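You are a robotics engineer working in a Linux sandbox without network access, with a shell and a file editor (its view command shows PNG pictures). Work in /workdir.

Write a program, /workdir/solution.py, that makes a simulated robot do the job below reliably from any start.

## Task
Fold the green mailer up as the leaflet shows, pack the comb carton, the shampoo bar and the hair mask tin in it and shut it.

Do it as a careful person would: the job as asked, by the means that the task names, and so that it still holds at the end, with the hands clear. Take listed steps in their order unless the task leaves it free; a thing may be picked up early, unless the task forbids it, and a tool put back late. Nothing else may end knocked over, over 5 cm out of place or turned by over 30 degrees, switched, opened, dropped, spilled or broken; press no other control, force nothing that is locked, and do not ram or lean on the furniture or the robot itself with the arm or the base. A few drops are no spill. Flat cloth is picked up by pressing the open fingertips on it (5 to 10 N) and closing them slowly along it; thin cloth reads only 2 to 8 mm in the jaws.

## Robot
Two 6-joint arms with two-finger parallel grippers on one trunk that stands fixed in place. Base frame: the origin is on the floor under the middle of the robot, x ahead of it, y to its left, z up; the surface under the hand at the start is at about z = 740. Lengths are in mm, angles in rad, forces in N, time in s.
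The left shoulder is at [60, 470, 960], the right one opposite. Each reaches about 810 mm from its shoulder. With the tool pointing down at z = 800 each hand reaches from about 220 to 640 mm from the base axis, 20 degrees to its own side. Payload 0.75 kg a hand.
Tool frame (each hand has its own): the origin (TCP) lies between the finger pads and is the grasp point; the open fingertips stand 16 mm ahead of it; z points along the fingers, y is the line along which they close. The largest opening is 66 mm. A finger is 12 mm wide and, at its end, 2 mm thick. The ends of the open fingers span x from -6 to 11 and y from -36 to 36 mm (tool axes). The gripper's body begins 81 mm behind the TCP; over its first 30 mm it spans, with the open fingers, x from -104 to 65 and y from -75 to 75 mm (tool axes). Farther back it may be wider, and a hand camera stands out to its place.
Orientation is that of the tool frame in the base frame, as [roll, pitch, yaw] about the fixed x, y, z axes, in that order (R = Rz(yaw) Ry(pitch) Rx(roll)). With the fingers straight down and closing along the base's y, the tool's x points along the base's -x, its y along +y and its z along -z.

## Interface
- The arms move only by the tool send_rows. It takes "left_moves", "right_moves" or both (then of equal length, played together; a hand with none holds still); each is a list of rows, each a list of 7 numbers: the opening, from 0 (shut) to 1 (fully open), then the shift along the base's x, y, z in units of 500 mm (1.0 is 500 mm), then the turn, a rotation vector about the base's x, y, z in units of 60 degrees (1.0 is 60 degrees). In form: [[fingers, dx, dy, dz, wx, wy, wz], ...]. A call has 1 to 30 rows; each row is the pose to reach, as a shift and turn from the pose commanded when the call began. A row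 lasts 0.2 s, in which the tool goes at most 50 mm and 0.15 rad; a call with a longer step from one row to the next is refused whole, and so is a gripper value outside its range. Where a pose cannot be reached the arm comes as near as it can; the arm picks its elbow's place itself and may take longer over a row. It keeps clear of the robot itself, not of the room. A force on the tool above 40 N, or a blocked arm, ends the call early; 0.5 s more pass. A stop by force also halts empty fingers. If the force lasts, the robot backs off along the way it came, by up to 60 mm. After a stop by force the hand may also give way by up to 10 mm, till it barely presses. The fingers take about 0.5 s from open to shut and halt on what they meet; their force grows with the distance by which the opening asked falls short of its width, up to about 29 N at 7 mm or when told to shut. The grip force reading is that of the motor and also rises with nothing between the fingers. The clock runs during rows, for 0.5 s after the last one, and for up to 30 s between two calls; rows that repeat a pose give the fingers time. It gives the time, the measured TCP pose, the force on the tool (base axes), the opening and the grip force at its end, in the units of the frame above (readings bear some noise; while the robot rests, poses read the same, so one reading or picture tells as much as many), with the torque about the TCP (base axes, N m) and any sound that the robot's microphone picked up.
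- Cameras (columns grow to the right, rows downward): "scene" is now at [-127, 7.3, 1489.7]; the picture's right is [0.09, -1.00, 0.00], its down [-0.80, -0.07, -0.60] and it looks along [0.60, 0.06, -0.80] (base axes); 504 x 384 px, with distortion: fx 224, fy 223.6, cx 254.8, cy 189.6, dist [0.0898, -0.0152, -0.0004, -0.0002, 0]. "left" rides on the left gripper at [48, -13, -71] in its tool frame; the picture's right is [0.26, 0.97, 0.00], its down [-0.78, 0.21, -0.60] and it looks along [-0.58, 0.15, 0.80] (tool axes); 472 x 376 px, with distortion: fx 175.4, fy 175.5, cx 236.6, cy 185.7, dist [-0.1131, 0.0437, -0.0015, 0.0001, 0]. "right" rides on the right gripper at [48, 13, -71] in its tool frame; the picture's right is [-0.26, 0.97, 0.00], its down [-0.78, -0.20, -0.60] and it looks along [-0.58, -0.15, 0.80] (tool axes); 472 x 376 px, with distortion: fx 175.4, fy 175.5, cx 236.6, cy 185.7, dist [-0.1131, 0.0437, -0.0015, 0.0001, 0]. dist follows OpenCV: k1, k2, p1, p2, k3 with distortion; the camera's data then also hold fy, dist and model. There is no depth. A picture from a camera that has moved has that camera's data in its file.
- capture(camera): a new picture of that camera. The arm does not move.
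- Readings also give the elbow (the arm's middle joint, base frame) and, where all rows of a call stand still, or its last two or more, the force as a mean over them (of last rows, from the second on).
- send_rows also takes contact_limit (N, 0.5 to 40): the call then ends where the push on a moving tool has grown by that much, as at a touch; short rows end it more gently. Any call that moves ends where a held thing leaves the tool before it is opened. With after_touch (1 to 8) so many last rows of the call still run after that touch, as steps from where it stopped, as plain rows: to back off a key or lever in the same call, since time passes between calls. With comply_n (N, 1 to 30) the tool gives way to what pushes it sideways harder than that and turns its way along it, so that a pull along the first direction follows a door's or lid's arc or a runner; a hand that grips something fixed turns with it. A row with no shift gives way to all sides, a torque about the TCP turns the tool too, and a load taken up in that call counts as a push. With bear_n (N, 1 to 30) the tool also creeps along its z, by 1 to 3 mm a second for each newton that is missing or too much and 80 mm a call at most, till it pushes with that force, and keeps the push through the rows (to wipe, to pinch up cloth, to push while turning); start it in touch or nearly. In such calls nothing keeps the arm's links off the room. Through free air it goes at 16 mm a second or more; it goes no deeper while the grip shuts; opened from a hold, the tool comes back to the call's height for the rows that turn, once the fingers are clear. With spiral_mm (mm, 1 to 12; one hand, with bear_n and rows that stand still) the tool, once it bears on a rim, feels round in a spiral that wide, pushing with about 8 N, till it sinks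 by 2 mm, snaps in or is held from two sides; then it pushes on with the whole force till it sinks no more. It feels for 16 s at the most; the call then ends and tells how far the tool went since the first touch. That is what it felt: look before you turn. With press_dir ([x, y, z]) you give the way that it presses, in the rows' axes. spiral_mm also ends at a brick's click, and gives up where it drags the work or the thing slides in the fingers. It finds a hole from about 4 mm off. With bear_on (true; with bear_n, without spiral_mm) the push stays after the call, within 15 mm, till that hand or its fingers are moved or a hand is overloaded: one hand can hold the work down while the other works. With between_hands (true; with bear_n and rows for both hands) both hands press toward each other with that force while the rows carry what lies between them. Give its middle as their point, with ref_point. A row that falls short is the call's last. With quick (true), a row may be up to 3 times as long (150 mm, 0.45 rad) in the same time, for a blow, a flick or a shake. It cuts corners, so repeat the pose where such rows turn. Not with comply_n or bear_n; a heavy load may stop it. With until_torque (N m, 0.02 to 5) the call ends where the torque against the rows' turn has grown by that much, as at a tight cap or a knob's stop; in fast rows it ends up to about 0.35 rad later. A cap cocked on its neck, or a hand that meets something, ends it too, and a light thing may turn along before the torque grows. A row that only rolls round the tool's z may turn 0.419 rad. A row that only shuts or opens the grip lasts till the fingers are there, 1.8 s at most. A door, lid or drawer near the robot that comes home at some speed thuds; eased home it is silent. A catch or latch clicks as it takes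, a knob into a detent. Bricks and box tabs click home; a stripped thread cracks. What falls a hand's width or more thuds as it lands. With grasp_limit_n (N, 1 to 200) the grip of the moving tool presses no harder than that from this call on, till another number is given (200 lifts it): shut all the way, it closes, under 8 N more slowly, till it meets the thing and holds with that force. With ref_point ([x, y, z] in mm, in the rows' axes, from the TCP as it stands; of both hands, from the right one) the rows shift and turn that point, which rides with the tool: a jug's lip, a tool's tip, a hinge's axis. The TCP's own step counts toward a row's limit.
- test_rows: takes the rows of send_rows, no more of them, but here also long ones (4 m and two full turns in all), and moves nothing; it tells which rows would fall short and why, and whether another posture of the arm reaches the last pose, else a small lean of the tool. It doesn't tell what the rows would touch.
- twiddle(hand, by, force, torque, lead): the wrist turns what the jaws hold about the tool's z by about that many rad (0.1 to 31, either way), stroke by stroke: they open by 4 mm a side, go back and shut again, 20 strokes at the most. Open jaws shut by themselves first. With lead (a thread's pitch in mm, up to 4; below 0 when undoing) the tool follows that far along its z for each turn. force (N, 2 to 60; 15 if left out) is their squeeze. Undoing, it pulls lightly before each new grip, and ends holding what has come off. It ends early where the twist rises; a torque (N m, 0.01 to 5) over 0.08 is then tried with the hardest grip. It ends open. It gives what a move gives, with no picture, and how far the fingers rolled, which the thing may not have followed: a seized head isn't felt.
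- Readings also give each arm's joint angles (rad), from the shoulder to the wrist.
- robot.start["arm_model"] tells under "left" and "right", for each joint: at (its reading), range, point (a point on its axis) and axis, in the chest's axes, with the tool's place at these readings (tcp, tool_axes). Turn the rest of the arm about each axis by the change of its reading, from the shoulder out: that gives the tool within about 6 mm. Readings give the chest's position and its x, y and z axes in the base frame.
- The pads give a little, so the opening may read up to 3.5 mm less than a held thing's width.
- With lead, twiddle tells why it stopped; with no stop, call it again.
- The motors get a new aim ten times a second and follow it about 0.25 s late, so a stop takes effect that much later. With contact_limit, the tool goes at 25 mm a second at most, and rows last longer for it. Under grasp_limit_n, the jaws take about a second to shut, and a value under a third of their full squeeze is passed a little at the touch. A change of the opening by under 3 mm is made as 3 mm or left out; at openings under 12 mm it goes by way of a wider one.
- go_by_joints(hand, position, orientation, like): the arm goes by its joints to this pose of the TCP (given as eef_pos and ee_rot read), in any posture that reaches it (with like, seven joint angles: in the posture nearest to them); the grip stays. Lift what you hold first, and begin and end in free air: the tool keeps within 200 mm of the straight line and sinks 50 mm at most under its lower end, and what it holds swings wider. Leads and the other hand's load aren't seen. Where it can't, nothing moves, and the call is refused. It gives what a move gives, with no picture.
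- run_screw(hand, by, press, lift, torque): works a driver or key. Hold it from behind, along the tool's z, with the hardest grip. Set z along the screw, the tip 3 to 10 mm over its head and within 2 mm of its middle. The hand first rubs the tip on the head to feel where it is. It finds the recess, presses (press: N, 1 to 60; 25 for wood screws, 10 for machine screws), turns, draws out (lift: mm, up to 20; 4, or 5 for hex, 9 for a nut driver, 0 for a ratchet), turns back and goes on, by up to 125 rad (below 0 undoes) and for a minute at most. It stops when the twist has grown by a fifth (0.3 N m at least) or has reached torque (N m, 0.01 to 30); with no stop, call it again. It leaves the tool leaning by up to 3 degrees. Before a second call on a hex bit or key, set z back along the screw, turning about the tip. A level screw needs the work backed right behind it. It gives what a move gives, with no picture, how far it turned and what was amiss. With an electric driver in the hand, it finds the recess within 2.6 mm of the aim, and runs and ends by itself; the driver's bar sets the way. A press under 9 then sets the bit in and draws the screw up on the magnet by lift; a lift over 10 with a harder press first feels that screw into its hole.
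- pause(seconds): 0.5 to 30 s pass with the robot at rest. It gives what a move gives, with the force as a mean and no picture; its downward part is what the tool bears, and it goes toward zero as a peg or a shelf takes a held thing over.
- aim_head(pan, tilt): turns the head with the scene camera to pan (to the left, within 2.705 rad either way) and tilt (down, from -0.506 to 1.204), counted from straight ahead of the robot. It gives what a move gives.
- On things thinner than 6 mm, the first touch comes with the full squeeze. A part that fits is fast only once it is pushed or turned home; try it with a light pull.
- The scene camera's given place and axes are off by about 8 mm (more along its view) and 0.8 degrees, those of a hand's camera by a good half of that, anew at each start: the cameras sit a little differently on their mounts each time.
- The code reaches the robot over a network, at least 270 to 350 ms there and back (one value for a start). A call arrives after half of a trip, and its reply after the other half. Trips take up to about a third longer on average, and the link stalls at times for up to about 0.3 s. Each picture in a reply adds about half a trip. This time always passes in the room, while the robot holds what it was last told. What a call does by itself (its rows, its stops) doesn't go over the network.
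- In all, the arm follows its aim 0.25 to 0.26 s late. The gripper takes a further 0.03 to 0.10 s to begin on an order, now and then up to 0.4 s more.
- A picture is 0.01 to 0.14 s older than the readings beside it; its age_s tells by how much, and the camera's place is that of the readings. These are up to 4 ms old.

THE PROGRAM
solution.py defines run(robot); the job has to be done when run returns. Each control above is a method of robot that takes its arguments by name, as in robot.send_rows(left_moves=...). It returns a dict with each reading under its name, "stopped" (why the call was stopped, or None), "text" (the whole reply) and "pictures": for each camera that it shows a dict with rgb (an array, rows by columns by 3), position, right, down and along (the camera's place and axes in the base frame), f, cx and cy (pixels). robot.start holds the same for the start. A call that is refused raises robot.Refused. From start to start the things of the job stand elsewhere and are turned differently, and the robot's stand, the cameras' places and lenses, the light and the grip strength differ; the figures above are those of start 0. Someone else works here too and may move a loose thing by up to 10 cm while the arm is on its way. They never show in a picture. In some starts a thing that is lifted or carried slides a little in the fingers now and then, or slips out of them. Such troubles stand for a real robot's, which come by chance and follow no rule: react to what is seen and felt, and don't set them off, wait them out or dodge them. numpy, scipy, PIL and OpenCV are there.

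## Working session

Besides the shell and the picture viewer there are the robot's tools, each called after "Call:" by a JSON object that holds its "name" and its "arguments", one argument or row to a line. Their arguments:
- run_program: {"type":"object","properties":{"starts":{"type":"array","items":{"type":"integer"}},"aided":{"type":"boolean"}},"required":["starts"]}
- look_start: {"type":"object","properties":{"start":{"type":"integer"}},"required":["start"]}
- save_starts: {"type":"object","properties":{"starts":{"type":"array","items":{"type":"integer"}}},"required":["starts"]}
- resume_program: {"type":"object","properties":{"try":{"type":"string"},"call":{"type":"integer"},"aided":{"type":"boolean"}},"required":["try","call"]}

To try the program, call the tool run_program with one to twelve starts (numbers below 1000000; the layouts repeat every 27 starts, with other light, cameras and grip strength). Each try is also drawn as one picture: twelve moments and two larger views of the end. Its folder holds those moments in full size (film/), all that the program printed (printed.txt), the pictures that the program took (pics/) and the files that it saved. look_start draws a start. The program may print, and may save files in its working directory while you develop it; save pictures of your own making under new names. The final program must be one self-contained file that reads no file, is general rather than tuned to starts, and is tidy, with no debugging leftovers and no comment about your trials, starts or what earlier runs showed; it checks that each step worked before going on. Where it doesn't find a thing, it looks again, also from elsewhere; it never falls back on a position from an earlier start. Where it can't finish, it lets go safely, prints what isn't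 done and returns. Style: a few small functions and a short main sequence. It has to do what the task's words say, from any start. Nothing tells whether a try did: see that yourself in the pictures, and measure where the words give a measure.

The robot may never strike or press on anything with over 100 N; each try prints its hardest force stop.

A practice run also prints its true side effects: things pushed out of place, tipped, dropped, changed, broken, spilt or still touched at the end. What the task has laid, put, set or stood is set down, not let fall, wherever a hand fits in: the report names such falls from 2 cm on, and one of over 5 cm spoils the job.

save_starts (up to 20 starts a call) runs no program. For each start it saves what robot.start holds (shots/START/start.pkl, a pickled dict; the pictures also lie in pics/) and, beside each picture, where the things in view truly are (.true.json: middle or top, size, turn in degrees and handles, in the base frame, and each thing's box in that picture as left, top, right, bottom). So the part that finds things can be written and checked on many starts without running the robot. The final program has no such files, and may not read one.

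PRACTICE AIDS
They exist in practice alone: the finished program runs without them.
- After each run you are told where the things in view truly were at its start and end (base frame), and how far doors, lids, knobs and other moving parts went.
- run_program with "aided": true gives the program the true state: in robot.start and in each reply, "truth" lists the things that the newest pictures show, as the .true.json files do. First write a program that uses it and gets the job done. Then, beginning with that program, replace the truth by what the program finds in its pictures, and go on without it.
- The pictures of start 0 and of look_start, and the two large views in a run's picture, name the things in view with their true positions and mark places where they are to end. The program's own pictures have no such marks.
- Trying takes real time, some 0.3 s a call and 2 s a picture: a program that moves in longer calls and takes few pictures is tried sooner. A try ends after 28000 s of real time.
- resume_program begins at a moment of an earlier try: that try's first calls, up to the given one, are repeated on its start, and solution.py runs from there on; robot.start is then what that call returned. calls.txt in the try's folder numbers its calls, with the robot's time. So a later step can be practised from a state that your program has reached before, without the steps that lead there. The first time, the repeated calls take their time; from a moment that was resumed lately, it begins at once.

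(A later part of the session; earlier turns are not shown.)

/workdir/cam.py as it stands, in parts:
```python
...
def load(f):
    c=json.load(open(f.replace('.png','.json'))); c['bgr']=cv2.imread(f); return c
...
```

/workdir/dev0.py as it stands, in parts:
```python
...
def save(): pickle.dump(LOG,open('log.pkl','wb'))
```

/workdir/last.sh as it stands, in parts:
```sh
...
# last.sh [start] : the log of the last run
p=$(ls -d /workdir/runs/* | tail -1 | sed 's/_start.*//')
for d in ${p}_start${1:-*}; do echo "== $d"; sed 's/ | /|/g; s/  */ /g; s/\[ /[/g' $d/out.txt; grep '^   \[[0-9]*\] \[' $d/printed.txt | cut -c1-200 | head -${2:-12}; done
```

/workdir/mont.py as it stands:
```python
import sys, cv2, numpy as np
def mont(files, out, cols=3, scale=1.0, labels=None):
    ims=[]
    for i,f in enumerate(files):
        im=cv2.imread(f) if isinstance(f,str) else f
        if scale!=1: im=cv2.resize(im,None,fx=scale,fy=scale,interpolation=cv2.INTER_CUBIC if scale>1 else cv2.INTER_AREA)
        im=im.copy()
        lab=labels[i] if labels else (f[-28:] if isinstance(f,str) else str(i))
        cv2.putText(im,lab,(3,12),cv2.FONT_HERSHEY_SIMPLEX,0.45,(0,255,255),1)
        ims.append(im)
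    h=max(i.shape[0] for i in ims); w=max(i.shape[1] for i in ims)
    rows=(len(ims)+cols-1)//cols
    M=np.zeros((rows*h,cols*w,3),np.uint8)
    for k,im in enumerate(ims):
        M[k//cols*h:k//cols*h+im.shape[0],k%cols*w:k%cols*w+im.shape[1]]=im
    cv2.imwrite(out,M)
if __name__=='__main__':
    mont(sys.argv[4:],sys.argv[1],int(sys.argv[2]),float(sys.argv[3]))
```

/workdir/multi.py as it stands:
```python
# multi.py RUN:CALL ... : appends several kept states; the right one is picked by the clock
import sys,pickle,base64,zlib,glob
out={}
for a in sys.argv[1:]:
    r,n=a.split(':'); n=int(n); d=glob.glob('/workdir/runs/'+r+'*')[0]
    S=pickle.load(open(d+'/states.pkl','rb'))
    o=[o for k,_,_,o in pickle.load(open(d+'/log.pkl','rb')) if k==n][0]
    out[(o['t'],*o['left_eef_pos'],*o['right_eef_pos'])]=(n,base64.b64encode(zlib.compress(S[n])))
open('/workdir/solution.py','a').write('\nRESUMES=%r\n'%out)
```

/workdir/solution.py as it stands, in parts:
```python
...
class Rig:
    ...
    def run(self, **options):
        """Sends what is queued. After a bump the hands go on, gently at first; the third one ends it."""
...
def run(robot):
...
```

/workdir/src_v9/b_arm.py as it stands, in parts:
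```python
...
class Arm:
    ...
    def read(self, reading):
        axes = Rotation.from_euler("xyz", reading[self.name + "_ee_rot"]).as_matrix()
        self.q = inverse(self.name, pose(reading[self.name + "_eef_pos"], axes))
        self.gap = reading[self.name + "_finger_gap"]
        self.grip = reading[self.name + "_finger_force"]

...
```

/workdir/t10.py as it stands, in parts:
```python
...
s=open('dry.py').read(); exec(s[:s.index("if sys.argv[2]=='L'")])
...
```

```bash
cd /workdir && python3 - <<'E'
import glob,subprocess,os
def seq(d):
    out=[];t0=0
    for l in open(d+'/calls.txt'):
        p=l.split()
        t=float(p[1]); out.append((int(p[0]),p[3][0],round(t-t0,1))); t0=t
    return out
fs=['runs/129_start340/pics/%s.png'%n for n in ('233_left','234_right','238_left','239_right')]
fs+=['runs/128_start331/pics/%s.png'%n for n in ('232_left','233_right','237_left','238_right')]
subprocess.run(['python3','mont.py','v/a.png','4','1.0']+fs)
E
sed -n '/^class Rig/,/^# ------/p' solution.py
```

```text
class Rig:
    """Both arms. Moves are queued as true tool poses and sent together."""

    def __init__(self, robot):
        self.robot = robot
        self.arms = {h: Arm(h, robot.start) for h in HANDS}
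        self.queue, self.origin, self.reply = [], None, robot.start
        self.heard = ""
        self.gains = {camera: white_balance(picture) for camera, picture in robot.start["pictures"].items()}

    def __getitem__(self, hand):
        return self.arms[hand]

    def take(self, reply):
        self.reply = reply
        self.heard += "".join(line for line in reply["text"].splitlines() if line.startswith("heard"))
        for arm in self.arms.values():
            arm.read(reply)

    def place(self, hand, T):
        """Commands a pose outright; rows can only shift what was commanded before. False if it was stopped."""
        try:
            self.take(self.robot.go_by_joints(
                hand=hand, position=T[:3, 3].tolist(), like=self.reply[hand + "_joint angles"],
                orientation=Rotation.from_matrix(T[:3, :3]).as_euler("xyz").tolist()))
        except self.robot.Refused:
            self[hand].sent = forward(hand, self[hand].q)
            return True
        self[hand].sent = T
        return not self.reply["stopped"]

    def command(self, poses):
        """Commands both hands anew, as is needed after any stop."""
        require(any(all(self.place(hand, poses[hand]) for hand in HANDS) for _ in range(4)), "an arm is blocked")

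    def go(self, paths, speed=120, opening=None, push=None, rest=0):
        """Queues a move. A path is a pose, reached straight, or a function of 0..1 that gives poses."""
        if not self.queue:
            self.origin = {h: self[h].aim + self[h].give(self[h].aim, self[h].push) for h in HANDS}
        tracks, cost = {}, np.zeros(24)
        for hand, path in paths.items():
            if not callable(path):
                path = lambda u, A=self[hand].goal, B=path: between(A, B, u)
            poses = [self[hand].goal] + [path(u) for u in np.arange(1, 25) / 24]
            track = np.array([self[hand].aim] + [self[hand].joints(T) for T in poses[1:]])
            if min(map(margin, track[1:])) < -0.08 or abs(np.diff(track, axis=0)).max() > 1:
                raise Failed(f"the {hand} hand cannot reach {poses[-1][:3, 3].round()}")
            steps = np.array([diff(A, B) for A, B in zip(poses, poses[1:])])
            cost = np.max([cost, np.linalg.norm(steps[:, :3], axis=1) / (0.2 * speed),
                           np.linalg.norm(steps[:, 3:], axis=1) / min(5.0, 0.08 * speed),
                           abs(np.diff(track, axis=0)).max(1) / 0.2], axis=0)
            tracks[hand] = track
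        for hand, width in (opening or {}).items():
            self[hand].opening = width
        for hand, force in (push or {}).items():
            self[hand].push = np.array(force, float)
        time = np.r_[0, np.cumsum(cost + 1e-6)]
        for t in np.linspace(0, time[-1], int(time[-1]) + 2)[1:].tolist() + [time[-1]] * rest:
            for hand, track in tracks.items():
                self[hand].aim = np.array([np.interp(t, time, joint) for joint in track.T])
            self.queue.append({h: (self[h].aim, self[h].opening, self[h].push) for h in HANDS})

    def run(self, **options):
        """Sends what is queued. After a bump the hands go on, gently at first; the third one ends it."""
        queue, self.queue = self.queue, []
        if not queue:
            return
        poses = {h: self[h].commands(self.origin[h], [row[h] for row in queue]) for h in HANDS}
        rows, bumps = [{h: (row[h][1], poses[h][i]) for h in HANDS} for i, row in enumerate(queue)], 0
        while rows:
            rows = self.divided(rows, 48)
            done, stop = self.send(rows[:30], options)
            rows, bumps = rows[done:], bumps + bool(stop)
            if "passed its limit" in stop and bumps < 3:
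                rows = self.divided(rows[:1], 4) + rows[1:]
            elif stop:
                for arm in (self[h] for h in HANDS if f"{h} hand" in stop):
                    arm.aim, arm.push = arm.q.copy(), np.zeros(3)
                raise Stopped(stop.partition(";")[0])

    def divided(self, rows, step):
        """The rows, with more of them between those that lie over a step (mm) apart."""
        result = [{h: (0, self[h].sent) for h in HANDS}]
        for row in rows:
            last = result[-1]
            steps = np.array([diff(last[h][1], row[h][1]) for h in HANDS]).reshape(2, 2, 3)
            parts = int((np.linalg.norm(steps, axis=2) / [step, step / 6]).max()) + 1
            result += [{h: (row[h][0], between(last[h][1], row[h][1], (k + 1) / parts)) for h in HANDS}
                       for k in range(parts)]
        return result[1:]

    def send(self, rows, options):
        """Sends rows. Tells how many of them were done, and what kept a hand from the others."""
        moves = {h + "_moves": [[row[h][0] / OPEN, *diff(self[h].sent, row[h][1]) / [500, 500, 500, 60, 60, 60]]
                                for row in rows] for h in HANDS}
        self.take(self.robot.send_rows(**moves, **options))
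        stop, text = self.reply["stopped"] or "", self.reply["text"]
        number = re.search(r"row (\d+)", stop)
        done = max(1, int(number[1]) - 1) if number else len(rows)
        if "left the tool" in stop:
            self.command({h: rows[done - 1][h][1] for h in HANDS})
            return done, ""
        for hand in HANDS:
            self[hand].sent = rows[-1][hand][1]
        short = [float(mm) for mm in re.findall(r"short by ([\d.]+) mm", text)]
        if stop or short:
            self.command({h: forward(h, self[h].q - sag_and_friction(self[h].q)[0]) for h in HANDS})
        if stop:
            return done - 1, stop
        return done, "a pose was out of reach;" + text if max(short, default=0) > 18 else ""

    def squeeze(self, hand, force):
        """Shuts one hand's jaws with no more than a force; that limit stays till another is given."""
        self.run()
        self[hand].opening = 0
        self.take(self.robot.send_rows(**{hand + "_moves": [[0] * 7] * 7}, grasp_limit_n=force))

    def forget(self):
        """Drops what is queued, and leads both hands on from where they are."""
        self.queue = []
        for arm in self.arms.values():
            arm.aim, arm.push = arm.q.copy(), np.zeros(3)
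            arm.opening = 0 if arm.grip > 3 else np.clip(arm.gap, 0, OPEN)

    def settle(self, hand):
        """Lets a free hand come to rest, so that its next move is led from where it truly is."""
        self.go({}, rest=1)
        self.run()
        self[hand].aim = self[hand].q.copy()

    def look(self, camera):
        self.run()
        picture = self.robot.capture(camera=camera)["pictures"][camera]
        return {**picture, "rgb": picture["rgb"] * self.gains[camera]}


# ------------------------------------------------------------ mailer model
```

View /workdir/v/a.png

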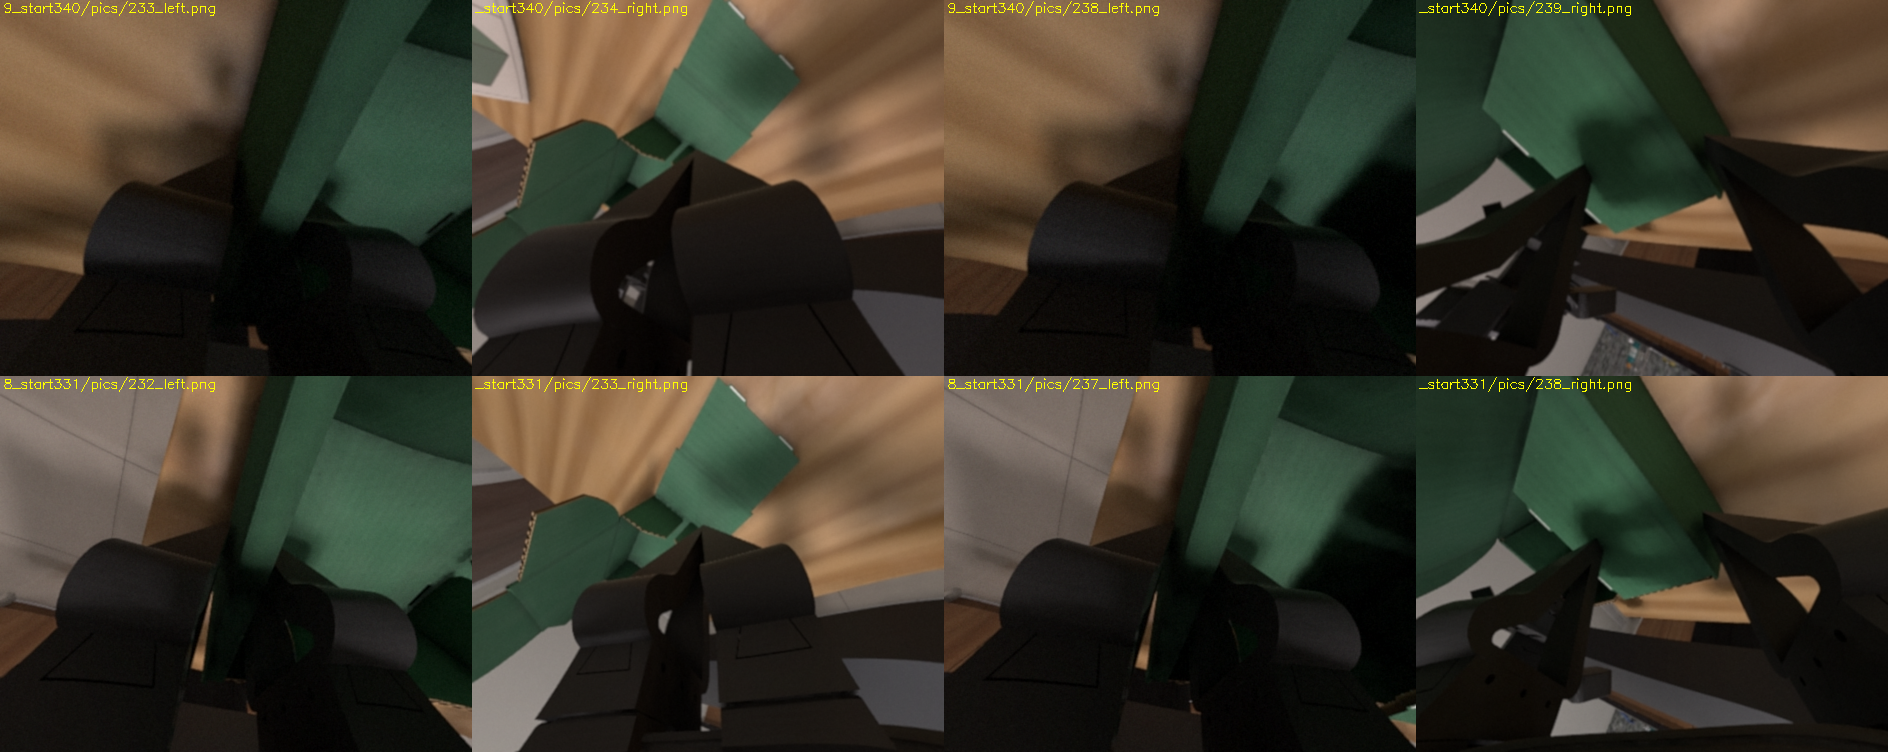

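```bash
cd /workdir && cat > solution.py <<'E'
def run(robot):
    print(robot.start["text"][:900])
    for c in ("scene", "left", "right"):
        r = robot.capture(camera=c)
        for t in r.get("truth", []):
            if c != "left" and any(k in str(t.get("name")) for k in ("right", "front wall", "back wall")) or t.get("name") == "green mailer":
                print(c, {k: v for k, v in t.items() if k not in ("box", "size", "handles")})
E
cat build.sh; cat e40.py | head -120
```

```text
#!/bin/bash
cat src/*.py dev.py "$@" > solution.py
cat src/*.py dev.py > lib.py
def main(rig,j=None):
    j=j or newjob(rig)
    for name,step in STEPS[globals().get('FROM',0):]: step(j)
    if not DRY: j.note('end','scene',LEFT,RIGHT)
def run(robot): dev(robot,main)
```

Call:
{"name": "resume_program", "arguments": {
  "try": "runs/129_start340",
  "call": 198,
  "aided": true
}}

```text
start 340: the program ran to its end; ended at 580 s after 3 calls; force stops 1, the hardest at 40 N; side effects: order box right side is still touched; order box right roll is still touched; order box right inner is still touched; order box left side is still touched; order box left inner is still touched; picture: runs/130_start340/film.png
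truly, at the start (base frame, mm): green mailer middle [312.0, -93.0, 741.0], turned -67.0 degrees; comb carton middle [424.0, 240.0, 748.0], turned -109.0 degrees; green mailer inside top [315.0, -92.0, 743.0], turned -67.0 degrees; shampoo bar middle [603.0, 223.0, 750.0], turned -158.0 degrees; hair mask tin middle [333.0, 206.0, 749.0], turned 160.0 degrees; green mailer front wall middle [225.0, -131.0, 741.0], turned to 0.0 degrees (shut 90.0, open 0.0); green mailer left outer wall middle [261.0, 25.0, 741.0], turned to -0.0 degrees (shut 90.0, open 0.0); green mailer left front ear middle [180.0, -23.0, 741.0], turned to -0.0 degrees (shut 90.0, open 0.0); green mailer back wall middle [399.0, -56.0, 741.0], turned to -0.0 degrees (shut 90.0, open 0.0); green mailer left wall top middle [245.0, 61.0, 741.0], turned to 0.0 degrees (shut 90.0, open 0.0); green mailer left back ear middle [351.0, 50.0, 741.0], turned to 0.0 degrees (shut 90.0, open 0.0); green mailer right outer wall middle [363.0, -212.0, 741.0], turned to -0.0 degrees (shut 90.0, open 0.0); green mailer right front ear middle [272.0, -237.0, 741.0], turned to -0.0 degrees (shut 90.0, open 0.0); green mailer left inner wall middle [230.0, 96.0, 741.0], turned to 0.0 degrees (shut 90.0, open 0.0); green mailer right back ear middle [443.0, -164.0, 741.0], turned to 0.0 degrees (shut 90.0, open 0.0); green mailer right wall top middle [378.0, -248.0, 741.0], turned to 0.0 degrees (shut 90.0, open 0.0)
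truly, at the end (base frame, mm): green mailer middle [402.0, 31.0, 741.0], turned -74.0 degrees; comb carton middle [441.0, -645.0, 748.0], turned 99.0 degrees; green mailer inside top [406.0, 32.0, 743.0], turned -74.0 degrees; shampoo bar middle [318.0, -776.0, 750.0], turned 60.0 degrees; hair mask tin middle [322.0, -646.0, 749.0], turned 101.0 degrees; green mailer left outer wall middle [377.0, 121.0, 777.0], turned to 90.2 degrees (shut 90.0, open 0.0); green mailer left inner wall middle [378.0, 115.0, 779.0], turned to 99.1 degrees (shut 90.0, open 0.0); green mailer right wall top middle [426.0, -55.0, 813.0], turned to 76.7 degrees (shut 90.0, open 0.0); green mailer right inner wall middle [416.0, -18.0, 815.0], turned to 11.1 degrees (shut 90.0, open 0.0); green mailer left wall top middle [378.0, 117.0, 813.0], turned to 81.3 degrees (shut 90.0, open 0.0); green mailer left back ear middle [409.0, 127.0, 776.0], turned to 89.7 degrees (shut 90.0, open 0.0); green mailer right front ear middle [395.0, -64.0, 775.0], turned to 90.7 degrees (shut 90.0, open 0.0); green mailer right outer wall middle [427.0, -58.0, 777.0], turned to 90.4 degrees (shut 90.0, open 0.0); green mailer right back ear middle [457.0, -46.0, 776.0], turned to 91.1 degrees (shut 90.0, open 0.0); green mailer right lid wing middle [489.0, -57.0, 870.0], turned to 0.1 degrees (shut 90.0, open 0.0); green mailer front wall middle [345.0, 15.0, 777.0], turned to 90.8 degrees (shut 90.0, open 0.0)
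truly, parts that move: green mailer front wall turns from 90 (shut) to 0 (open) degrees: 0 at the start, 0 to 159.4 on the way, 90.8 at the end; green mailer left outer wall turns from 90 (shut) to 0 (open) degrees: -0 at the start, -0 to 90.3 on the way, 90.2 at the end; green mailer left front ear turns from 90 (shut) to 0 (open) degrees: -0 at the start, -71.4 to 127.8 on the way, 89.7 at the end; green mailer back wall turns from 90 (shut) to 0 (open) degrees: -0 at the start, -0.5 to 92.4 on the way, 90 at the end; green mailer left wall top turns from 90 (shut) to 0 (open) degrees: 0 at the start, 0 to 98 on the way, 81.3 at the end; green mailer left back ear turns from 90 (shut) to 0 (open) degrees: 0 at the start, 0 to 105.9 on the way, 89.7 at the end; green mailer right outer wall turns from 90 (shut) to 0 (open) degrees: -0 at the start, -0 to 90.4 on the way, 90.4 at the end; green mailer right front ear turns from 90 (shut) to 0 (open) degrees: -0 at the start, -71.4 to 123.6 on the way, 90.7 at the end
s': 'turns', 'axis': [-0.96, -0.27, 0.0], 'pivot': [425.0, -52.0, 814.0], 'now': 11.1, 'shut_open': [90.0, 0.0]}
scene {'name': 'green mailer right front ear', 'centre': [395.0, -64.0, 775.0], 'moves': 'turns', 'axis': [0.01, 0.0, 1.0], 'pivot': [370.0, -71.0, 778.0], 'now': 90.7, 'shut_open': [90.0, 0.0]}
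scene {'name': 'green mailer right outer wall', 'centre': [427.0, -58.0, 777.0], 'moves': 'turns', 'axis': [-0.96, -0.27, 0.0], 'pivot': [427.0, -59.0, 741.0], 'now': 90.4, 'shut_open': [90.0, 0.0]}
scene {'name': 'green mailer right back ear', 'centre': [457.0, -46.0, 776.0], 'moves': 'turns', 'axis': [0.0, 0.0, -1.0], 'pivot': [483.0, -39.0, 778.0], 'now': 91.1, 'shut_open': [90.0, 0.0]}
scene {'name': 'green mailer right lid wing', 'centre': [489.0, -57.0, 870.0], 'moves': 'turns', 'axis': [-0.02, 0.0, -1.0], 'pivot': [482.0, -32.0, 868.0], 'now': 0.1, 'shut_open': [90.0, 0.0]}
left {'name': 'green mailer', 'centre': [402.0, 31.0, 741.0], 'yaw': -74.0, 'tilt': 0, 'foot_top_z': [740.0, 743.0]}
right {'name': 'green mailer', 'centre': [402.0, 31.0, 741.0], 'yaw': -74.0, 'tilt': 0, 'foot_top_z': [740.0, 743.0]}
right {'name': 'green mailer right wall top', 'centre': [426.0, -55.0, 813.0], 'moves': 'turns', 'axis': [-0.96, -0.27, 0.0], 'pivot': [427.0, -58.0, 813.0], 'now': 76.7, 'shut_open': [90.0, 0.0]}
right {'name': 'green mailer right inner wall', 'centre': [416.0, -18.0, 815.0], 'moves': 'turns', 'axis': [-0.96, -0.27, 0.0], 'pivot': [425.0, -52.0, 814.0], 'now': 11.1, 'shut_open': [90.0, 0.0]}
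right {'name': 'green mailer right front ear', 'centre': [395.0, -64.0, 775.0], 'moves': 'turns', 'axis': [0.01, 0.0, 1.0], 'pivot': [370.0, -71.0, 778.0], 'now': 90.7, 'shut_open': [90.0, 0.0]}
right {'name': 'green mailer right outer wall', 'centre': [427.0, -58.0, 777.0], 'moves': 'turns', 'axis': [-0.96, -0.27, 0.0], 'pivot': [427.0, -59.0, 741.0], 'now': 90.4, 'shut_open': [90.0, 0.0]}
right {'name': 'green mailer right back ear', 'centre': [457.0, -46.0, 776.0], 'moves': 'turns', 'axis': [0.0, 0.0, -1.0], 'pivot': [483.0, -39.0, 778.0], 'now': 91.1, 'shut_open': [90.0, 0.0]}
right {'name': 'green mailer right lid wing', 'centre': [489.0, -57.0, 870.0], 'moves': 'turns', 'axis': [-0.02, 0.0, -1.0], 'pivot': [482.0, -32.0, 868.0], 'now': 0.1, 'shut_open': [90.0, 0.0]}
right {'name': 'green mailer front wall', 'centre': [345.0, 15.0, 777.0], 'moves': 'turns', 'axis': [-0.27, 0.96, 0.0], 'pivot': [345.0, 15.0, 741.0], 'now': 90.8, 'shut_open': [90.0, 0.0]}
```

```bash
cd /workdir && cp final_v3.py solution.py && head -14 runs/130_start340/printed.txt | cut -c1-400; ls runs/130_start340/pics | grep png; python3 mont.py v/a.png 3 1.3 $(ls runs/130_start340/pics/*.png | tail -3); sed -n '/^def panel_table/,/^def outline_points/p' solution.py; sed -n '/^class Job/,/^# ------/p' solution.py
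```

```text
t: 578.4
left_eef_pos: [353.4, 106.4, 765.1]
left_ee_rot: [-3.14, -0.133, 0.19]
left_wrist_force: [0.3, 0.1, 2.6]
left_ft_torque: [-0.27, -0.29, 0.05]
left_finger_gap: 8.4
left_finger_force: 33.2
left_joint angles: [0.944, 0.656, 0.0, 1.635, -0.169, 0.803, -1.892]
left_elbow: [195.1, 282.9, 1161.1]
right_eef_pos: [402.7, -43.3, 831.2]
right_ee_rot: [-3.04, -0.181, 0.136]
right_wrist_force: [9.7, 11.9, 4.5]
right_ft_torque: [-0.47, 0.14, -0.03]
right_finger_gap: 45.4
243_scene.png
244_left.png
245_right.png
def panel_table():
    """name: (parent, point of the crease, direction in which the panel lies from it, outline)."""
    table = {
        "floor": (None, (0, 0), (0, 1), mirrored([(93, -59), (93, 59)])),
        "front": ("floor", (0, -59), (0, -1), mirrored([(10, -130), (90, -130), (90, -59)])),
        "back": ("floor", (0, 59), (0, 1), mirrored([(90, 59), (90, 130)])),
        "lid": ("back", (0, 130), (0, 1), mirrored([(82, 130), (82, 245)])),
        "tuck": ("lid", (0, 245), (0, 1), mirrored([(76, 245), (76, 290), (73.6, 299), (67, 305.6), (58, 308)]))}
    ear = [(90, 62.5), (143, 62.5), (143, 111), (118, 126.5), (90, 128)]
    for side, s in (("right", 1), ("left", -1)):
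        for name, parent, outline in (
                ("front ear", "front", [(x, -y) for x, y in ear[::-1]]), ("back ear", "back", ear),
                ("outer", "floor", [(93, -60.5), (164, -60.5), (164, 60.5), (93, 60.5)]),
                ("top", side + " outer", [(164, -57), (171, -57), (171, 57), (164, 57)]),
                ("inner", side + " top", [(171, -55), (241, -55), (241, 55), (171, 55)]),
                ("wing", "lid", [(82, 133), (96, 136), (108, 142), (125, 157), (143, 180), (143, 215), (82, 237)])):
            table[f"{side} {name}"] = (parent, (s * outline[0][0], 0), (s, 0), [(s * x, y) for x, y in outline[::s]])
    return table


PANELS = panel_table()


def panel_poses(angles):
    """For each panel, the move from its place in the flat blank to its place at these crease angles."""
    poses = {None: np.eye(4)}
    for name, (parent, point, way, _) in PANELS.items():
        crease = pose([*point, 1.5])
        poses[name] = poses[parent] @ crease @ pose(R=rot([way[1], -way[0], 0], angles.get(name, 0))) @ inv(crease)
    return poses


# ------------------------------------------------------------------ vision

CARD, WALL = 3.0, 9.0
WOOD = np.array([0.25, 0.33, 4.8])
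HALF_OUTLINE = [
    [(10, -130), (90, -130)], [(92, -128), (118, -126.5), (143, -111), (143, -62.5)],
    [(145, -60.5), (164, -60.5)], [(172, -55), (241, -55), (241, -46)], [(241, -17), (241, 17)],
    [(241, 46), (241, 55), (172, 55)], [(164, 60.5), (145, 60.5)],
    [(143, 62.5), (143, 111), (118, 126.5), (98, 128)],
    [(96, 136), (108, 142), (125, 157), (143, 180), (143, 215), (83, 237)],
    [(76, 247), (76, 290), (73.6, 299), (67, 305.6), (58, 308), (0, 308)]]


def outline_points(step=3.0):
class Job:
    """Where the mailer and the goods are, how far each crease is bent, and the moves that all steps share."""

    def __init__(self, rig):
        self.rig, self.angles, self.goods, self.bare = rig, {}, {}, []
        self.box, self.head_error = calibrate(rig)

    def panel(self, name, angles):
        """A panel's pose in the mailer's frame, with some creases at other angles than they have."""
        return panel_poses({**self.angles, **angles})[name]

    def shot(self, camera):
        """A new picture, and the true pose of its camera."""
        picture = self.rig.look(camera)
        if camera == "scene":
            return picture, self.head_error @ camera_pose(picture)
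        return picture, true_camera(camera, joints_of(camera, picture), self.rig[camera].errors)

    def locate(self, doubts={}, *mishaps):
        """Corrects the mailer's pose and the doubtful angles; takes a mishap's angles if they fit clearly better."""
        views = [View(*self.shot(hand)) for hand in HANDS]

        def fit_from(guess):
            yield fit_mailer(views, guess, self.angles, doubts)
            for angles in mishaps:
                *fit, share = fit_mailer(views, guess, self.angles | angles, doubts | dict.fromkeys(angles, 10))
                yield *fit, share - 0.08
        fits = list(fit_from(self.box))
        for camera in ("scene", *HANDS):
            if max(fit[2] for fit in fits) < 0.45:
                guess = search_mailer(*self.shot(camera), self.angles, self.box, 120, 32)
                fits += [] if guess is None else fit_from(guess)
        self.box, self.angles, share = max(fits, key=lambda fit: fit[2])
        require(share > 0.25, "the mailer is not to be seen in the shape that it should have")

    def travel(self, hand, T, opening):
        self.rig.go({hand: by_joints(self.rig[hand], T)}, speed=200, opening={hand: opening})
        self.rig.settle(hand)

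    def hover(self, hand, place, opening, *doubts):
        """Goes to a pose that place() gives from the mailer's, and follows the mailer if it has moved."""
        for _ in range(3):
            aim = place()
            self.travel(hand, aim, opening)
            self.locate(*doubts)
            if apart(aim, place()) < 8:
                return

    def park(self, hand):
        self.rig.go({hand: by_joints(self.rig[hand], parked(hand))}, speed=200)

    def watch(self, hand):
        """Puts a free hand where its camera sees the mailer's side."""
        s = -SIDE[hand]
        self.travel(hand, self.box @ tip_at([s * 190, -20, 130], axes(20, 90 + s * 50, 90 - s * 40)), 0)

    def press(self, hand, force, rest=1):
        self.rig.go({}, push={hand: [0, 0, -force]}, rest=rest)

    def back_off(self, hand, distance, opening=None):
        self.press(hand, 0, 0)
        if opening is not None:
            self.rig.go({}, opening={hand: opening}, rest=4)
        self.rig.go({hand: self.rig[hand].goal @ pose([0, 0, -distance])}, rest=2)

    def pinch(self, hand, what, thickness=CARD):
        """Shuts the jaws and makes sure that card of that thickness is between them."""
        self.rig.go({}, opening={hand: 0}, rest=4)
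        self.rig.run()
        require(-2.2 < self.rig[hand].gap - thickness < 3, f"the {what} is not in the jaws")

    def trace(self, hand, shape, keys, speed, steps=4):
        """Goes through the poses and openings that shape gives along a line of keys."""
        for u in np.linspace(0, 1, steps * (len(keys) - 1) + 1)[1:]:
            T, opening = shape(self, hand, *through(keys, u))
            self.rig.go({hand: T}, speed=speed, opening={hand: opening})

    def carry(self, hand, goal, limit=np.inf, lift=4):
        """Slides the held mailer over the table, with its rim short of a limit ahead."""
        grip, start = inv(self.box) @ self.rig[hand].goal, self.box

        def way(u):
            box = between(start, goal, u)
            return pose([min(0, limit - apply(box, RIM)[:, 0].max()), 0, lift * min(1, 8 * u, 8 - 8 * u)]) @ box @ grip
        self.rig.go({hand: way}, speed=70, push={hand: [0, 0, 0]})
        self.box = way(1) @ inv(grip)

    def tilt(self, hand, point, axis, degrees, grip):
        """Tips the held mailer about a line of its own frame."""
        self.rig.go({hand: self.box @ pose(point, rot(axis, degrees)) @ pose(-np.array(point, float)) @ grip}, speed=50)


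# ------------------------------------------------ the front and back walls
```

View /workdir/v/a.png

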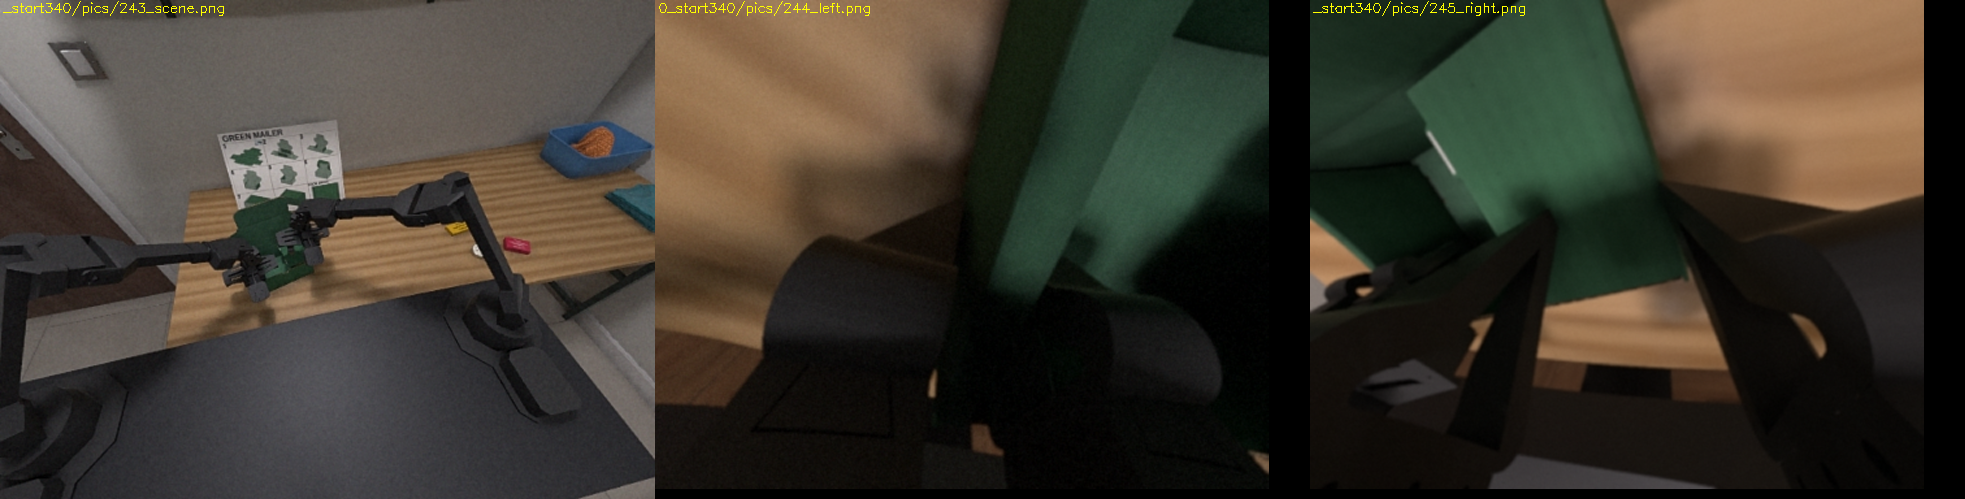

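```bash
cd /workdir && cat dev.py | head -150; ls runs/126_start310 | head -30; grep -n "" runs/126_start310/printed.txt | cut -c1-260 | sed -n '25,60p'
```

```text
# ---- development helpers
np.set_printoptions(precision=1,suppress=True,linewidth=200)
import pickle, base64, zlib, traceback, sys
class Spy:
    """Counts calls, logs replies and truth."""
    def __init__(s,robot,n=0):
        s.r=robot; s.start=robot.start; s.Refused=robot.Refused; s.n=n; s.log=[]; s.truth={}; s.note(robot.start); s.t=robot.start.get('t',0)
    def note(s,o):
        for t in o.get('truth') or []: s.truth[t['name'].replace('green mailer ','')]=dict(t,n=s.n)
    def __getattr__(s,name):
        f=getattr(s.r,name)
        def call(**k):
            o=f(**k); s.n+=1; s.note(o); s.t=o.get('t',s.t)
            s.log.append((s.n,name,k,o))
            if name in('send_rows','go_by_joints'):
                extra=[l for l in o['text'].split('\n') if not l.startswith(('t:','left_','right_','chest','head','left joints allow','right joints allow'))]
                if extra: print('   [%d]'%s.n,extra)
            return o
        return call
SHORT={'front wall':'F','back wall':'B','left front ear':'lfe','right front ear':'rfe','left back ear':'lbe','right back ear':'rbe','left outer wall':'LO','left wall top':'LT','left inner wall':'LI','right outer wall':'RO','right wall top':'RT','right inner wall':'RI','lid':'lid','left lid wing':'lw','right lid wing':'rw','tuck flap':'tuck'}
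OUT=[]
def say(*a):
    OUT.append(' '.join(str(x) for x in a)); print(*a)
def tell(rig,label='',cams=(),B=None,flush=True):
    if flush: rig.run()
    r=rig.robot; n0=r.n-(0 if flush else 1)
    for c in cams: rig.look(c)
    T=r.truth; m=T.get('green mailer')
    s='[%d %.0fs] %s '%(r.n,r.t,label)
    if m: s+='box%s %d t%d%s | '%([int(v) for v in m['centre']],m['yaw'],m['tilt'],'' if m['n']>=n0 else '?')
    s+=' '.join('%s%d'%(v,T[k]['now']) for k,v in SHORT.items() if k in T and T[k]['n']>=n0 and abs(T[k]['now'])>=1)
    for sd,a in (('left','L'),('right','R')):
        v=[T.get(sd+k) for k in (' outer wall',' wall top',' inner wall')]
        if all(v) and min(t['n'] for t in v)>=n0 and sum(t['now'] for t in v)>250:
            o,t,i=np.cumsum([t['now'] for t in v]); s+=' %stab%.1f/%.1f'%(a,93+71*cos(o)+7*cos(t)+70*cos(i),1.5+71*sin(o)+7*sin(t)+70*sin(i))
    if B is not None and m:
        for g in GOODS:
            t=T.get(g)
            if t and t['n']>n0 and np.hypot(*np.subtract(t['centre'],m['centre'])[:2])<110: s+=' %s%s t%d'%(g[:4],apply(inv(flat(*m['centre'][:2],m['yaw'])),t['centre']).astype(int),t['tilt'])
    for h in HANDS:
        a=rig[h]
        if a.tool[2,3]<950: s+=' | %s %s e%s F%s g%.0f'%(h[0],np.round(apply(inv(B) if B is not None else np.eye(4),apply(a.tool,TIPDEV))).astype(int),np.round((inv(B)[:3,:3] if B is not None else np.eye(3))@diff(a.goal,a.tool)[:3]).astype(int),np.round(a.force).astype(int),a.gap)
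    say(s)
TIPDEV=np.array([2.5,0,16.])
STATES={}
def keep(rig,**k):
    r=rig.robot; rig.robot=None; rep=rig.reply; rig.reply=None
    STATES[r.n]=pickle.dumps(dict(rig=rig,**k)); rig.robot=r; rig.reply=rep; say('KEPT at call',r.n)
class _U(pickle.Unpickler):
    def find_class(s,m,n): return globals()[n] if n in ('Rig','Arm','Survey','Mailer','Job') else super().find_class(m,n)
def dev(robot,fn):
    import io
    sys.modules.setdefault(__name__,type(sys)(__name__)).__dict__.update({k:v for k,v in globals().items() if isinstance(v,type)})
    st=globals().get('RESUME')
    if 'RESUMES' in globals(): o=robot.start; st=RESUMES[min(RESUMES,key=lambda k:np.linalg.norm(np.subtract(k,[o['t'],*o['left_eef_pos'],*o['right_eef_pos']])))]
    spy=Spy(robot,st[0] if st else 0)
    try:
        if st:
            k=_U(io.BytesIO(zlib.decompress(base64.b64decode(st[1])))).load(); k['rig'].robot=spy; k['rig'].reply=robot.start; fn(**k)
        else: fn(Rig(spy))
    except Exception: say('EXC',str(sys.exc_info()[1])[:90],[(f.name,f.lineno) for f in traceback.extract_tb(sys.exc_info()[2])[2:]])
    pickle.dump(STATES,open('states.pkl','wb')); pickle.dump([(n,m,k,{a:b for a,b in o.items() if a!='pictures'}) for n,m,k,o in spy.log],open('log.pkl','wb')); open('out.txt','w').write('\n'.join(OUT)+'\n')
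    print('\n'*3000)

DRY=False
def _note(self,label,*cams):
    tell(self.rig,label,cams,self.box)
LONG={'front':'front wall','back':'back wall','tuck':'tuck flap','lid':'lid'}
for _s in ('left','right'): LONG.update({_s+' front ear':_s+' front ear',_s+' back ear':_s+' back ear',_s+' outer':_s+' outer wall',_s+' top':_s+' wall top',_s+' inner':_s+' inner wall',_s+' wing':_s+' lid wing'})
_real_locate=Job.locate
_fit=fit_mailer; FITS=[]
def fit_mailer(*a):
    r=_fit(*a); FITS.append(r); return r
def _locate(self,doubts={},*mishaps):
    undone=mishaps[0] if mishaps else {}
    if DRY: return True
    B0=self.box; n0=self.rig.robot.n; del FITS[:]
    try: _real_locate(self,doubts,*mishaps)
    finally:
        T=self.rig.robot.truth; m=T.get('green mailer')
        s='   [%d] moved %s fit%.2f'%(self.rig.robot.n,local(B0,self.box)[[0,1,5]],max([f[2] for f in FITS] or [0]))
        if m and m['n']>n0 and hasattr(self,'gauge'): s+=' err%s'%local(self.gauge@flat(m['centre'][0],m['centre'][1],m['yaw']),self.box)[[0,1,5]]
        for n in {**doubts,**undone}: t=T.get(LONG[n]); s+=' %s %.0f(%s)'%(SHORT[LONG[n]],self.angles.get(n,0),'%.0f'%t['now'] if t and t['n']>n0 else '?')
        if undone and len(FITS)>1: s+=' ALT %+.2f '%(FITS[1][2]-FITS[0][2])+' '.join('%s%.0f'%(SHORT[LONG[n]],FITS[1][1][n]) for n in undone)
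        if len(mishaps)>1: s+=' alt2 %+.2f'%(FITS[2][2]-FITS[0][2])
        say(s); tell(self.rig,sys._getframe(1).f_code.co_name.replace('hover',sys._getframe(2).f_code.co_name),(),self.box,False)
Arm.tool=property(lambda s:true_tool(s.name,s.q,s.errors))
_read=Arm.read
def _rd(s,r): _read(s,r); s.force=np.array(r[s.name+'_wrist_force'])
Arm.read=_rd
def newjob(rig):
    j=Job(rig)
    rig.look('scene'); m=rig.robot.truth['green mailer']; j.gauge=j.box@inv(flat(m['centre'][0],m['centre'][1],m['yaw'])); say('gauge',local(flat(m['centre'][0],m['centre'][1],m['yaw']),j.box)[[0,1,5]],'t',rig.robot.t)
    return j
_find_good=find_good; CUR=[None]
def find_good(name,*a):
    G=_find_good(name,*a); self=CUR[0]
    if DRY or self is None: return G
    t=self.rig.robot.truth.get(name); s='   [%d] %s '%(self.rig.robot.n,name)
    if G is None: s+='NOT SEEN'
    else:
        if name in self.goods: s+='moved %s'%diff(self.goods[name],G)[:2]
        if t and t['n']>=self.rig.robot.n and hasattr(self,'gauge'): e=diff(self.gauge@flat(*t['centre'][:2],t['yaw']),G); s+=' err%s %.0f'%(e[:2],0 if name==TIN else (e[5]+90)%180-90)
    say(s); return G
Job.note=_note; Job.locate=_locate
def _wrap(name):
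    f=globals()[name]
    def g(job,*a,**k):
        CUR[0]=job
        if not DRY: say('>>',name,*[x for x in a if isinstance(x,str)]); keep(job.rig,j=job)
        else: tell(job.rig,'before '+name)
        r=f(job,*a,**k)
        if r is not None and not r: say('FALSE',name)
        return r
    globals()[name]=g
for _n in 'set_aside raise_walls peel_handle take_handle under_front_wall raise_front_wall raise_back_wall fold_left_side fold_right_side fold_back_ear fold_front_ear curl_side dip_inner_wall lock_side press_side pack pack_good shut crease_tuck fold_wing shut_lid hold_down press_lid'.split(): _wrap(_n)
STEPS=[(n,globals()[f.__name__]) for n,f in STEPS]
_go0=Rig.go; MG={}
def _go1(self,paths,*a,**k):
    n0=len(self.queue); _go0(self,paths,*a,**k)
    for h in paths:
        q=min((row[h][0] for row in self.queue[n0:]),key=margin)
        if margin(q)<0.1 and not DRY:
            f=sys._getframe(1)
            while f.f_code.co_name in('travel','hover','trace','park','back_off','watch','carry','tilt'): f=f.f_back
            say('MARGIN',f.f_code.co_name,h[0],'%.2f'%margin(q),np.degrees(q).astype(int))
Rig.go=_go1
calls.txt
film
film.png
log.pkl
out.txt
pics
printed.txt
solution.py
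states.pkl
25:>> take_handle
26:KEPT at call 103
27:   [108] moved [-0.8 -0.3  0.5] fit0.76 err[-0.6  1.9 -0.1]
28:[108 277s] raise_walls box[371, -53, 743] -142 t1 | rbe88 | r [91 88 39] e[-1  1  1] F[ -9 -10   3] g2
29:>> under_front_wall
30:KEPT at call 108
31:   [115] moved [ 3.9 -0.5 -0.9] fit0.90 err[-1.4  1.6  0.1] F 12(11) rbe 59(59)
32:[115 298s] under_front_wall box[372, -57, 741] -143 t0 | F11 rbe59 lw1 | l [ -16 -110   18] e[ 0  0 -2] F[ 2 -3 -4] g40 | r [-12  28   3] e[4 0 1] F[ 9  4 24] g0
33:>> raise_front_wall
34:KEPT at call 115
35:   [118] moved [ 2.2  3.9 -0.4] fit0.84 err[ 1.8  3.5 -0.3] F 73(72) ALT -0.23 F0
36:[118 301s] raise_front_wall box[374, -58, 741] -143 t0 | F71 rbe59 lw1 | l [-20 -76  63] e[ 2 -2 -3] F[-13  10   6] g22 | r [-15  25   2] e[4 1 0] F[-5 -5 14] g0
37:   [122] moved [-1.5  2.7 -0.7] fit0.84 err[0.  2.6 0. ] F 92(93) lfe -37(-39) rfe -38(-39)
38:[122 316s] raise_front_wall box[376, -61, 741] -144 t0 | F92 lfe-39 rfe-39 rbe59 lw1 | l [ -47 -113  111] e[ 1 -1 -2] F[ 8 -8 -8] g21 | r [ 7 58 91] e[ 1  1 -2] F[12 11 -6] g0
39:>> raise_back_wall
40:KEPT at call 122
41:   [126] moved [-0.1 -0.4  0. ] fit0.79 err[-0.1  2.2  0.1] rbe 60(59)
42:[126 326s] raise_back_wall box[376, -61, 741] -144 t0 | F92 lfe-39 rfe-39 rbe59 | l [  43 -105   41] e[0 0 0] F[-1  0 -2] g0 | r [105  86  92] e[0 0 0] F[0 1 4] g60
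43:>> fold_left_side
44:KEPT at call 127
45:   [134] moved [-0.4  4.5 -1.4] fit0.67 err[0.9 2.1 0. ] B 92(92) ALT -0.30 B33
46:[134 357s] bring_to_left box[385, -55, 742] -121 t0 | F92 B92 lfe-39 rfe-39 rbe87 lw1 | l [-190  -28  129] e[-1  0  0] F[ 1 -1 -2] g0 | r [91 20  5] e[ 1  1 -2] F[ 2 -2 23] g2
47:>> fold_back_ear left
48:KEPT at call 134
49:   [140] moved [ 2.1  0.9 -1. ] fit0.75 err[-0.1  2.3  0.1] B 92(92) lbe 92(105) ALT -0.11 lbe1
50:[140 377s] fold_back_ear box[384, -58, 741] -122 t0 | F92 B92 lfe-39 rfe-39 lbe104 rbe87 lw1 | l [-88  12  95] e[ 0 -1 -1] F[-2  0 -8] g0 | r [92 20  5] e[ 4  0 -2] F[ 1 -3 24] g2
51:>> fold_front_ear left
52:KEPT at call 140
53:   [145] moved [-6.5  3.2 -0.1] fit0.81 err[-0.6  3.4 -0. ] lfe -37(-39) F 93(92)
54:[145 394s] fold_front_ear box[389, -54, 742] -122 t0 | F92 B52 lfe-39 rfe-39 rbe86 | l [-114  -83   99] e[0 0 0] F[-12  16   0] g44 | r [93 30 30] e[-1  0 -2] F[-5 -3  3] g2
55:   [152] moved [ 2.8 -0.1 -0.6] fit0.54 err[-0.   3.1 -0.6] B 81(82)
56:[152 420s] fold_left_side box[388, -56, 741] -122 t0 | F92 B82 lfe84 rfe-39 lbe87 rbe86 lw1 | l [-94 -20  98] e[ 2 -1  2] F[ 1 -1 -8] g14 | r [93 20 12] e[ 1  0 -2] F[ 0 -2  8] g2
57:>> curl_side left
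58:KEPT at call 152
59:>> dip_inner_wall left
60:KEPT at call 153
```

```bash
cd /workdir && cat > fw.py <<'E'
import pickle,glob,re,sys
def angles(o):
    return {t['name'].replace('green mailer ',''):t.get('now') for t in o.get('truth') or [] if 'now' in t}
for d in sorted(sum([glob.glob(f'runs/{r}_start*') for r in sys.argv[1:]],[])):
    try: log=pickle.load(open(d+'/log.pkl','rb')); out=open(d+'/out.txt').read()
    except Exception: continue
    res=[]
    for label in ('>> fold_right_side','>> fold_back_ear right','>> fold_front_ear right','>> curl_side right','>> lock_side right','>> press_side right'):
        m=re.search(re.escape(label)+r'\nKEPT at call (\d+)',out)
        if not m: continue
        n=int(m[1]); A={}
        caps=[(k,o) for k,name,_,o in log if name=='capture' and k<=n][-2:]
        for k,o in caps: A.update(angles(o))
        res.append('%s/%s'%(A.get('front wall','-'),A.get('back wall','-')))
        if label.endswith('lock_side right'): res[-1]+=' (L %s %s %s)'%tuple(A.get('left '+k,'-') for k in('outer wall','wall top','inner wall'))
    print(d[5:],' | '.join(res))
E
ls -d runs/1[12]*_start* | sed 's/_start.*//' | sort | uniq -c | awk '$1>5'; python3 fw.py 126; sed -n '/^def fold_back_ear/,/^def at_side/p' solution.py
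```

```text
     10 runs/126
      9 runs/127
      9 runs/128
      9 runs/129
126_start301 -/91.1 | 88.2/- | 88.2/- | 91.1/89.1 | 90.6/- (L 90.3 80.7 99.6) | -/-
126_start310 -/91.1 | 89.3/90.4 | 89.3/90.0 | 91.1/89.4 | 90.9/- (L 90.3 82.5 97.9) | 90.8/89.4
126_start311 -/91.1 | 88.2/90.3 | 88.2/- | 91.1/89.6 | 90.1/- (L 90.3 82.1 98.2) | -/-
126_start312 -/91.1 | 88.2/90.5 | 88.2/90.0 | 91.1/89.3 | 91.0/- (L 90.3 83.3 97.1) | 90.8/-
126_start313 -/91.1 | 88.2/90.4 | 88.2/89.8 | 91.1/89.2 | 90.7/- (L 90.3 81.1 99.2) | 90.6/-
126_start314 -/90.7 | 89.0/- | 89.0/- | 90.7/86.7 | 89.8/- (L 90.3 83.0 97.3) | -/-
126_start315 -/91.1 | 89.0/90.4 | 89.0/89.8 | 91.0/89.3 | 90.2/- (L 90.3 81.3 99.1) | 90.2/-
126_start316 -/91.1 | 88.2/90.4 | 88.2/87.8 | 90.5/87.9 | 89.4/- (L 90.3 82.1 98.2) | 89.4/-
126_start317 -/91.1 | 88.2/90.3 | 88.2/- | 90.6/89.2 | 90.0/- (L 90.3 81.8 98.5) | -/-
126_start318 -/91.1 | 88.2/- | 88.2/- | 91.0/88.7 | 90.4/- (L 90.3 82.4 97.9) | -/-
def fold_back_ear(job, hand):
    """Shut fingertips push the ear in from under the lid's wing. Tells whether it has stayed in."""
    rig, s, ear = job.rig, -SIDE[hand], hand + " back ear"

    def at(angle, out=0):
        height, lean, *ways = (np.interp(angle, SWEEP[:, 0], column) for column in SWEEP.T[1:])
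        point = apply(job.panel(ear, {ear: angle}), [s * (132 + out), 59 + height, -5])
        return job.box @ tip_at(point, axes(lean, *(90 + s * (90 - np.array(ways)))))
    before = job.angles.get(ear, 0)
    job.travel(hand, raised(at(before - 16, 25), 40), 0)
    rig.go({hand: at(before - 16)})
    for start, end, wall, force in ((before - 16, 65, 92, 22), (65, 110, 82, 4), (110, 165, 92, 22)):
        if hand == LEFT:
            swing_back(job, wall, force)
        job.angles[ear] = end
        rig.go({hand: lambda u: at(mix(start, end, u))}, speed=70, rest=12 if end == 165 else 1)
    job.angles[ear] = 92
    rig.go({hand: lambda u: at(mix(165, 110, u))})
    rig.go({hand: raised(at(105), 60)})
    job.locate({"back": 3}, {ear: min(before, 50)})
    return job.angles[ear] > 70


def fold_front_ear(job, hand):
    """Pinches the ear from above and turns it in; then it draws the front wall upright by it."""
    rig, ear = job.rig, hand + " front ear"
    grip = lambda angle, up=0: raised(job.box @ job.panel(ear, {ear: angle}) @ tip_at(
        [-SIDE[hand] * 129, -110, 1.5], rot(Z, SIDE[hand] * 11) @ axes(90, 90, 0)), up)
    job.hover(hand, lambda: grip(job.angles[ear], 45), 44, {ear: 8, "front": 3})
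    start, front = job.angles[ear], job.angles["front"]
    rig.go({hand: grip(start)}, speed=60)
    job.pinch(hand, ear)
    job.angles[ear] = 85
    rig.go({hand: lambda u: grip(mix(start, 162, u))}, rest=12)
    rig.go({hand: lambda u: grip(mix(162, 85, u))})
    job.angles["front"] = 92
    rig.go({hand: grip(85)}, speed=40)
    job.pinch(hand, ear)
    rig.go({}, opening={hand: 14}, rest=2)
    rig.go({hand: grip(85, 45)})
    job.angles["front"] = front


def fold_ears(job, hand):
    require(any(fold_back_ear(job, hand) for _ in range(2)), f"the {hand} back ear does not stay in")
    if hand == LEFT:
        swing_back(job, 50, 2)
    fold_front_ear(job, hand)


def at_side(job, hand, x, z, lean, opening):
```

```bash
cd /workdir && python3 - <<'E'
from PIL import Image
im=Image.open('runs/130_start340/pics/245_right.png').crop((150,70,370,270)).resize((880,800),Image.LANCZOS)
import numpy as np
a=(255*(np.asarray(im)/255)**0.55).astype('uint8'); Image.fromarray(a).save('v/a.png')
E
cat st.sh sh.sh; cat sub.py; ./build.sh e40.py
```

```text
#!/bin/bash
# st.sh exp 'python overrides'
echo "$2" > over.py
./build.sh probe.py $1.py over.py && python3 multi.py 106_start161:290 106_start156:299 106_start157:296 106_start159:278 106_start160:289 106_start158:302 106_start162:289 106_start163:293
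#!/bin/bash
for d in $(ls -d runs/* | sort -t/ -k2 -n | tail -${1:-1}); do echo == $d; grep -vE "^(>>|KEPT|\[.*(main|hold_down|press_lid) box)" $d/out.txt | cut -c1-165; grep -E "stopped|heard|short" $d/printed.txt | cut -c1-160; done
def sub(f,a,b):
    s=open(f).read(); assert s.count(a)==1,(f,a,s.count(a)); open(f,'w').write(s.replace(a,b))
```

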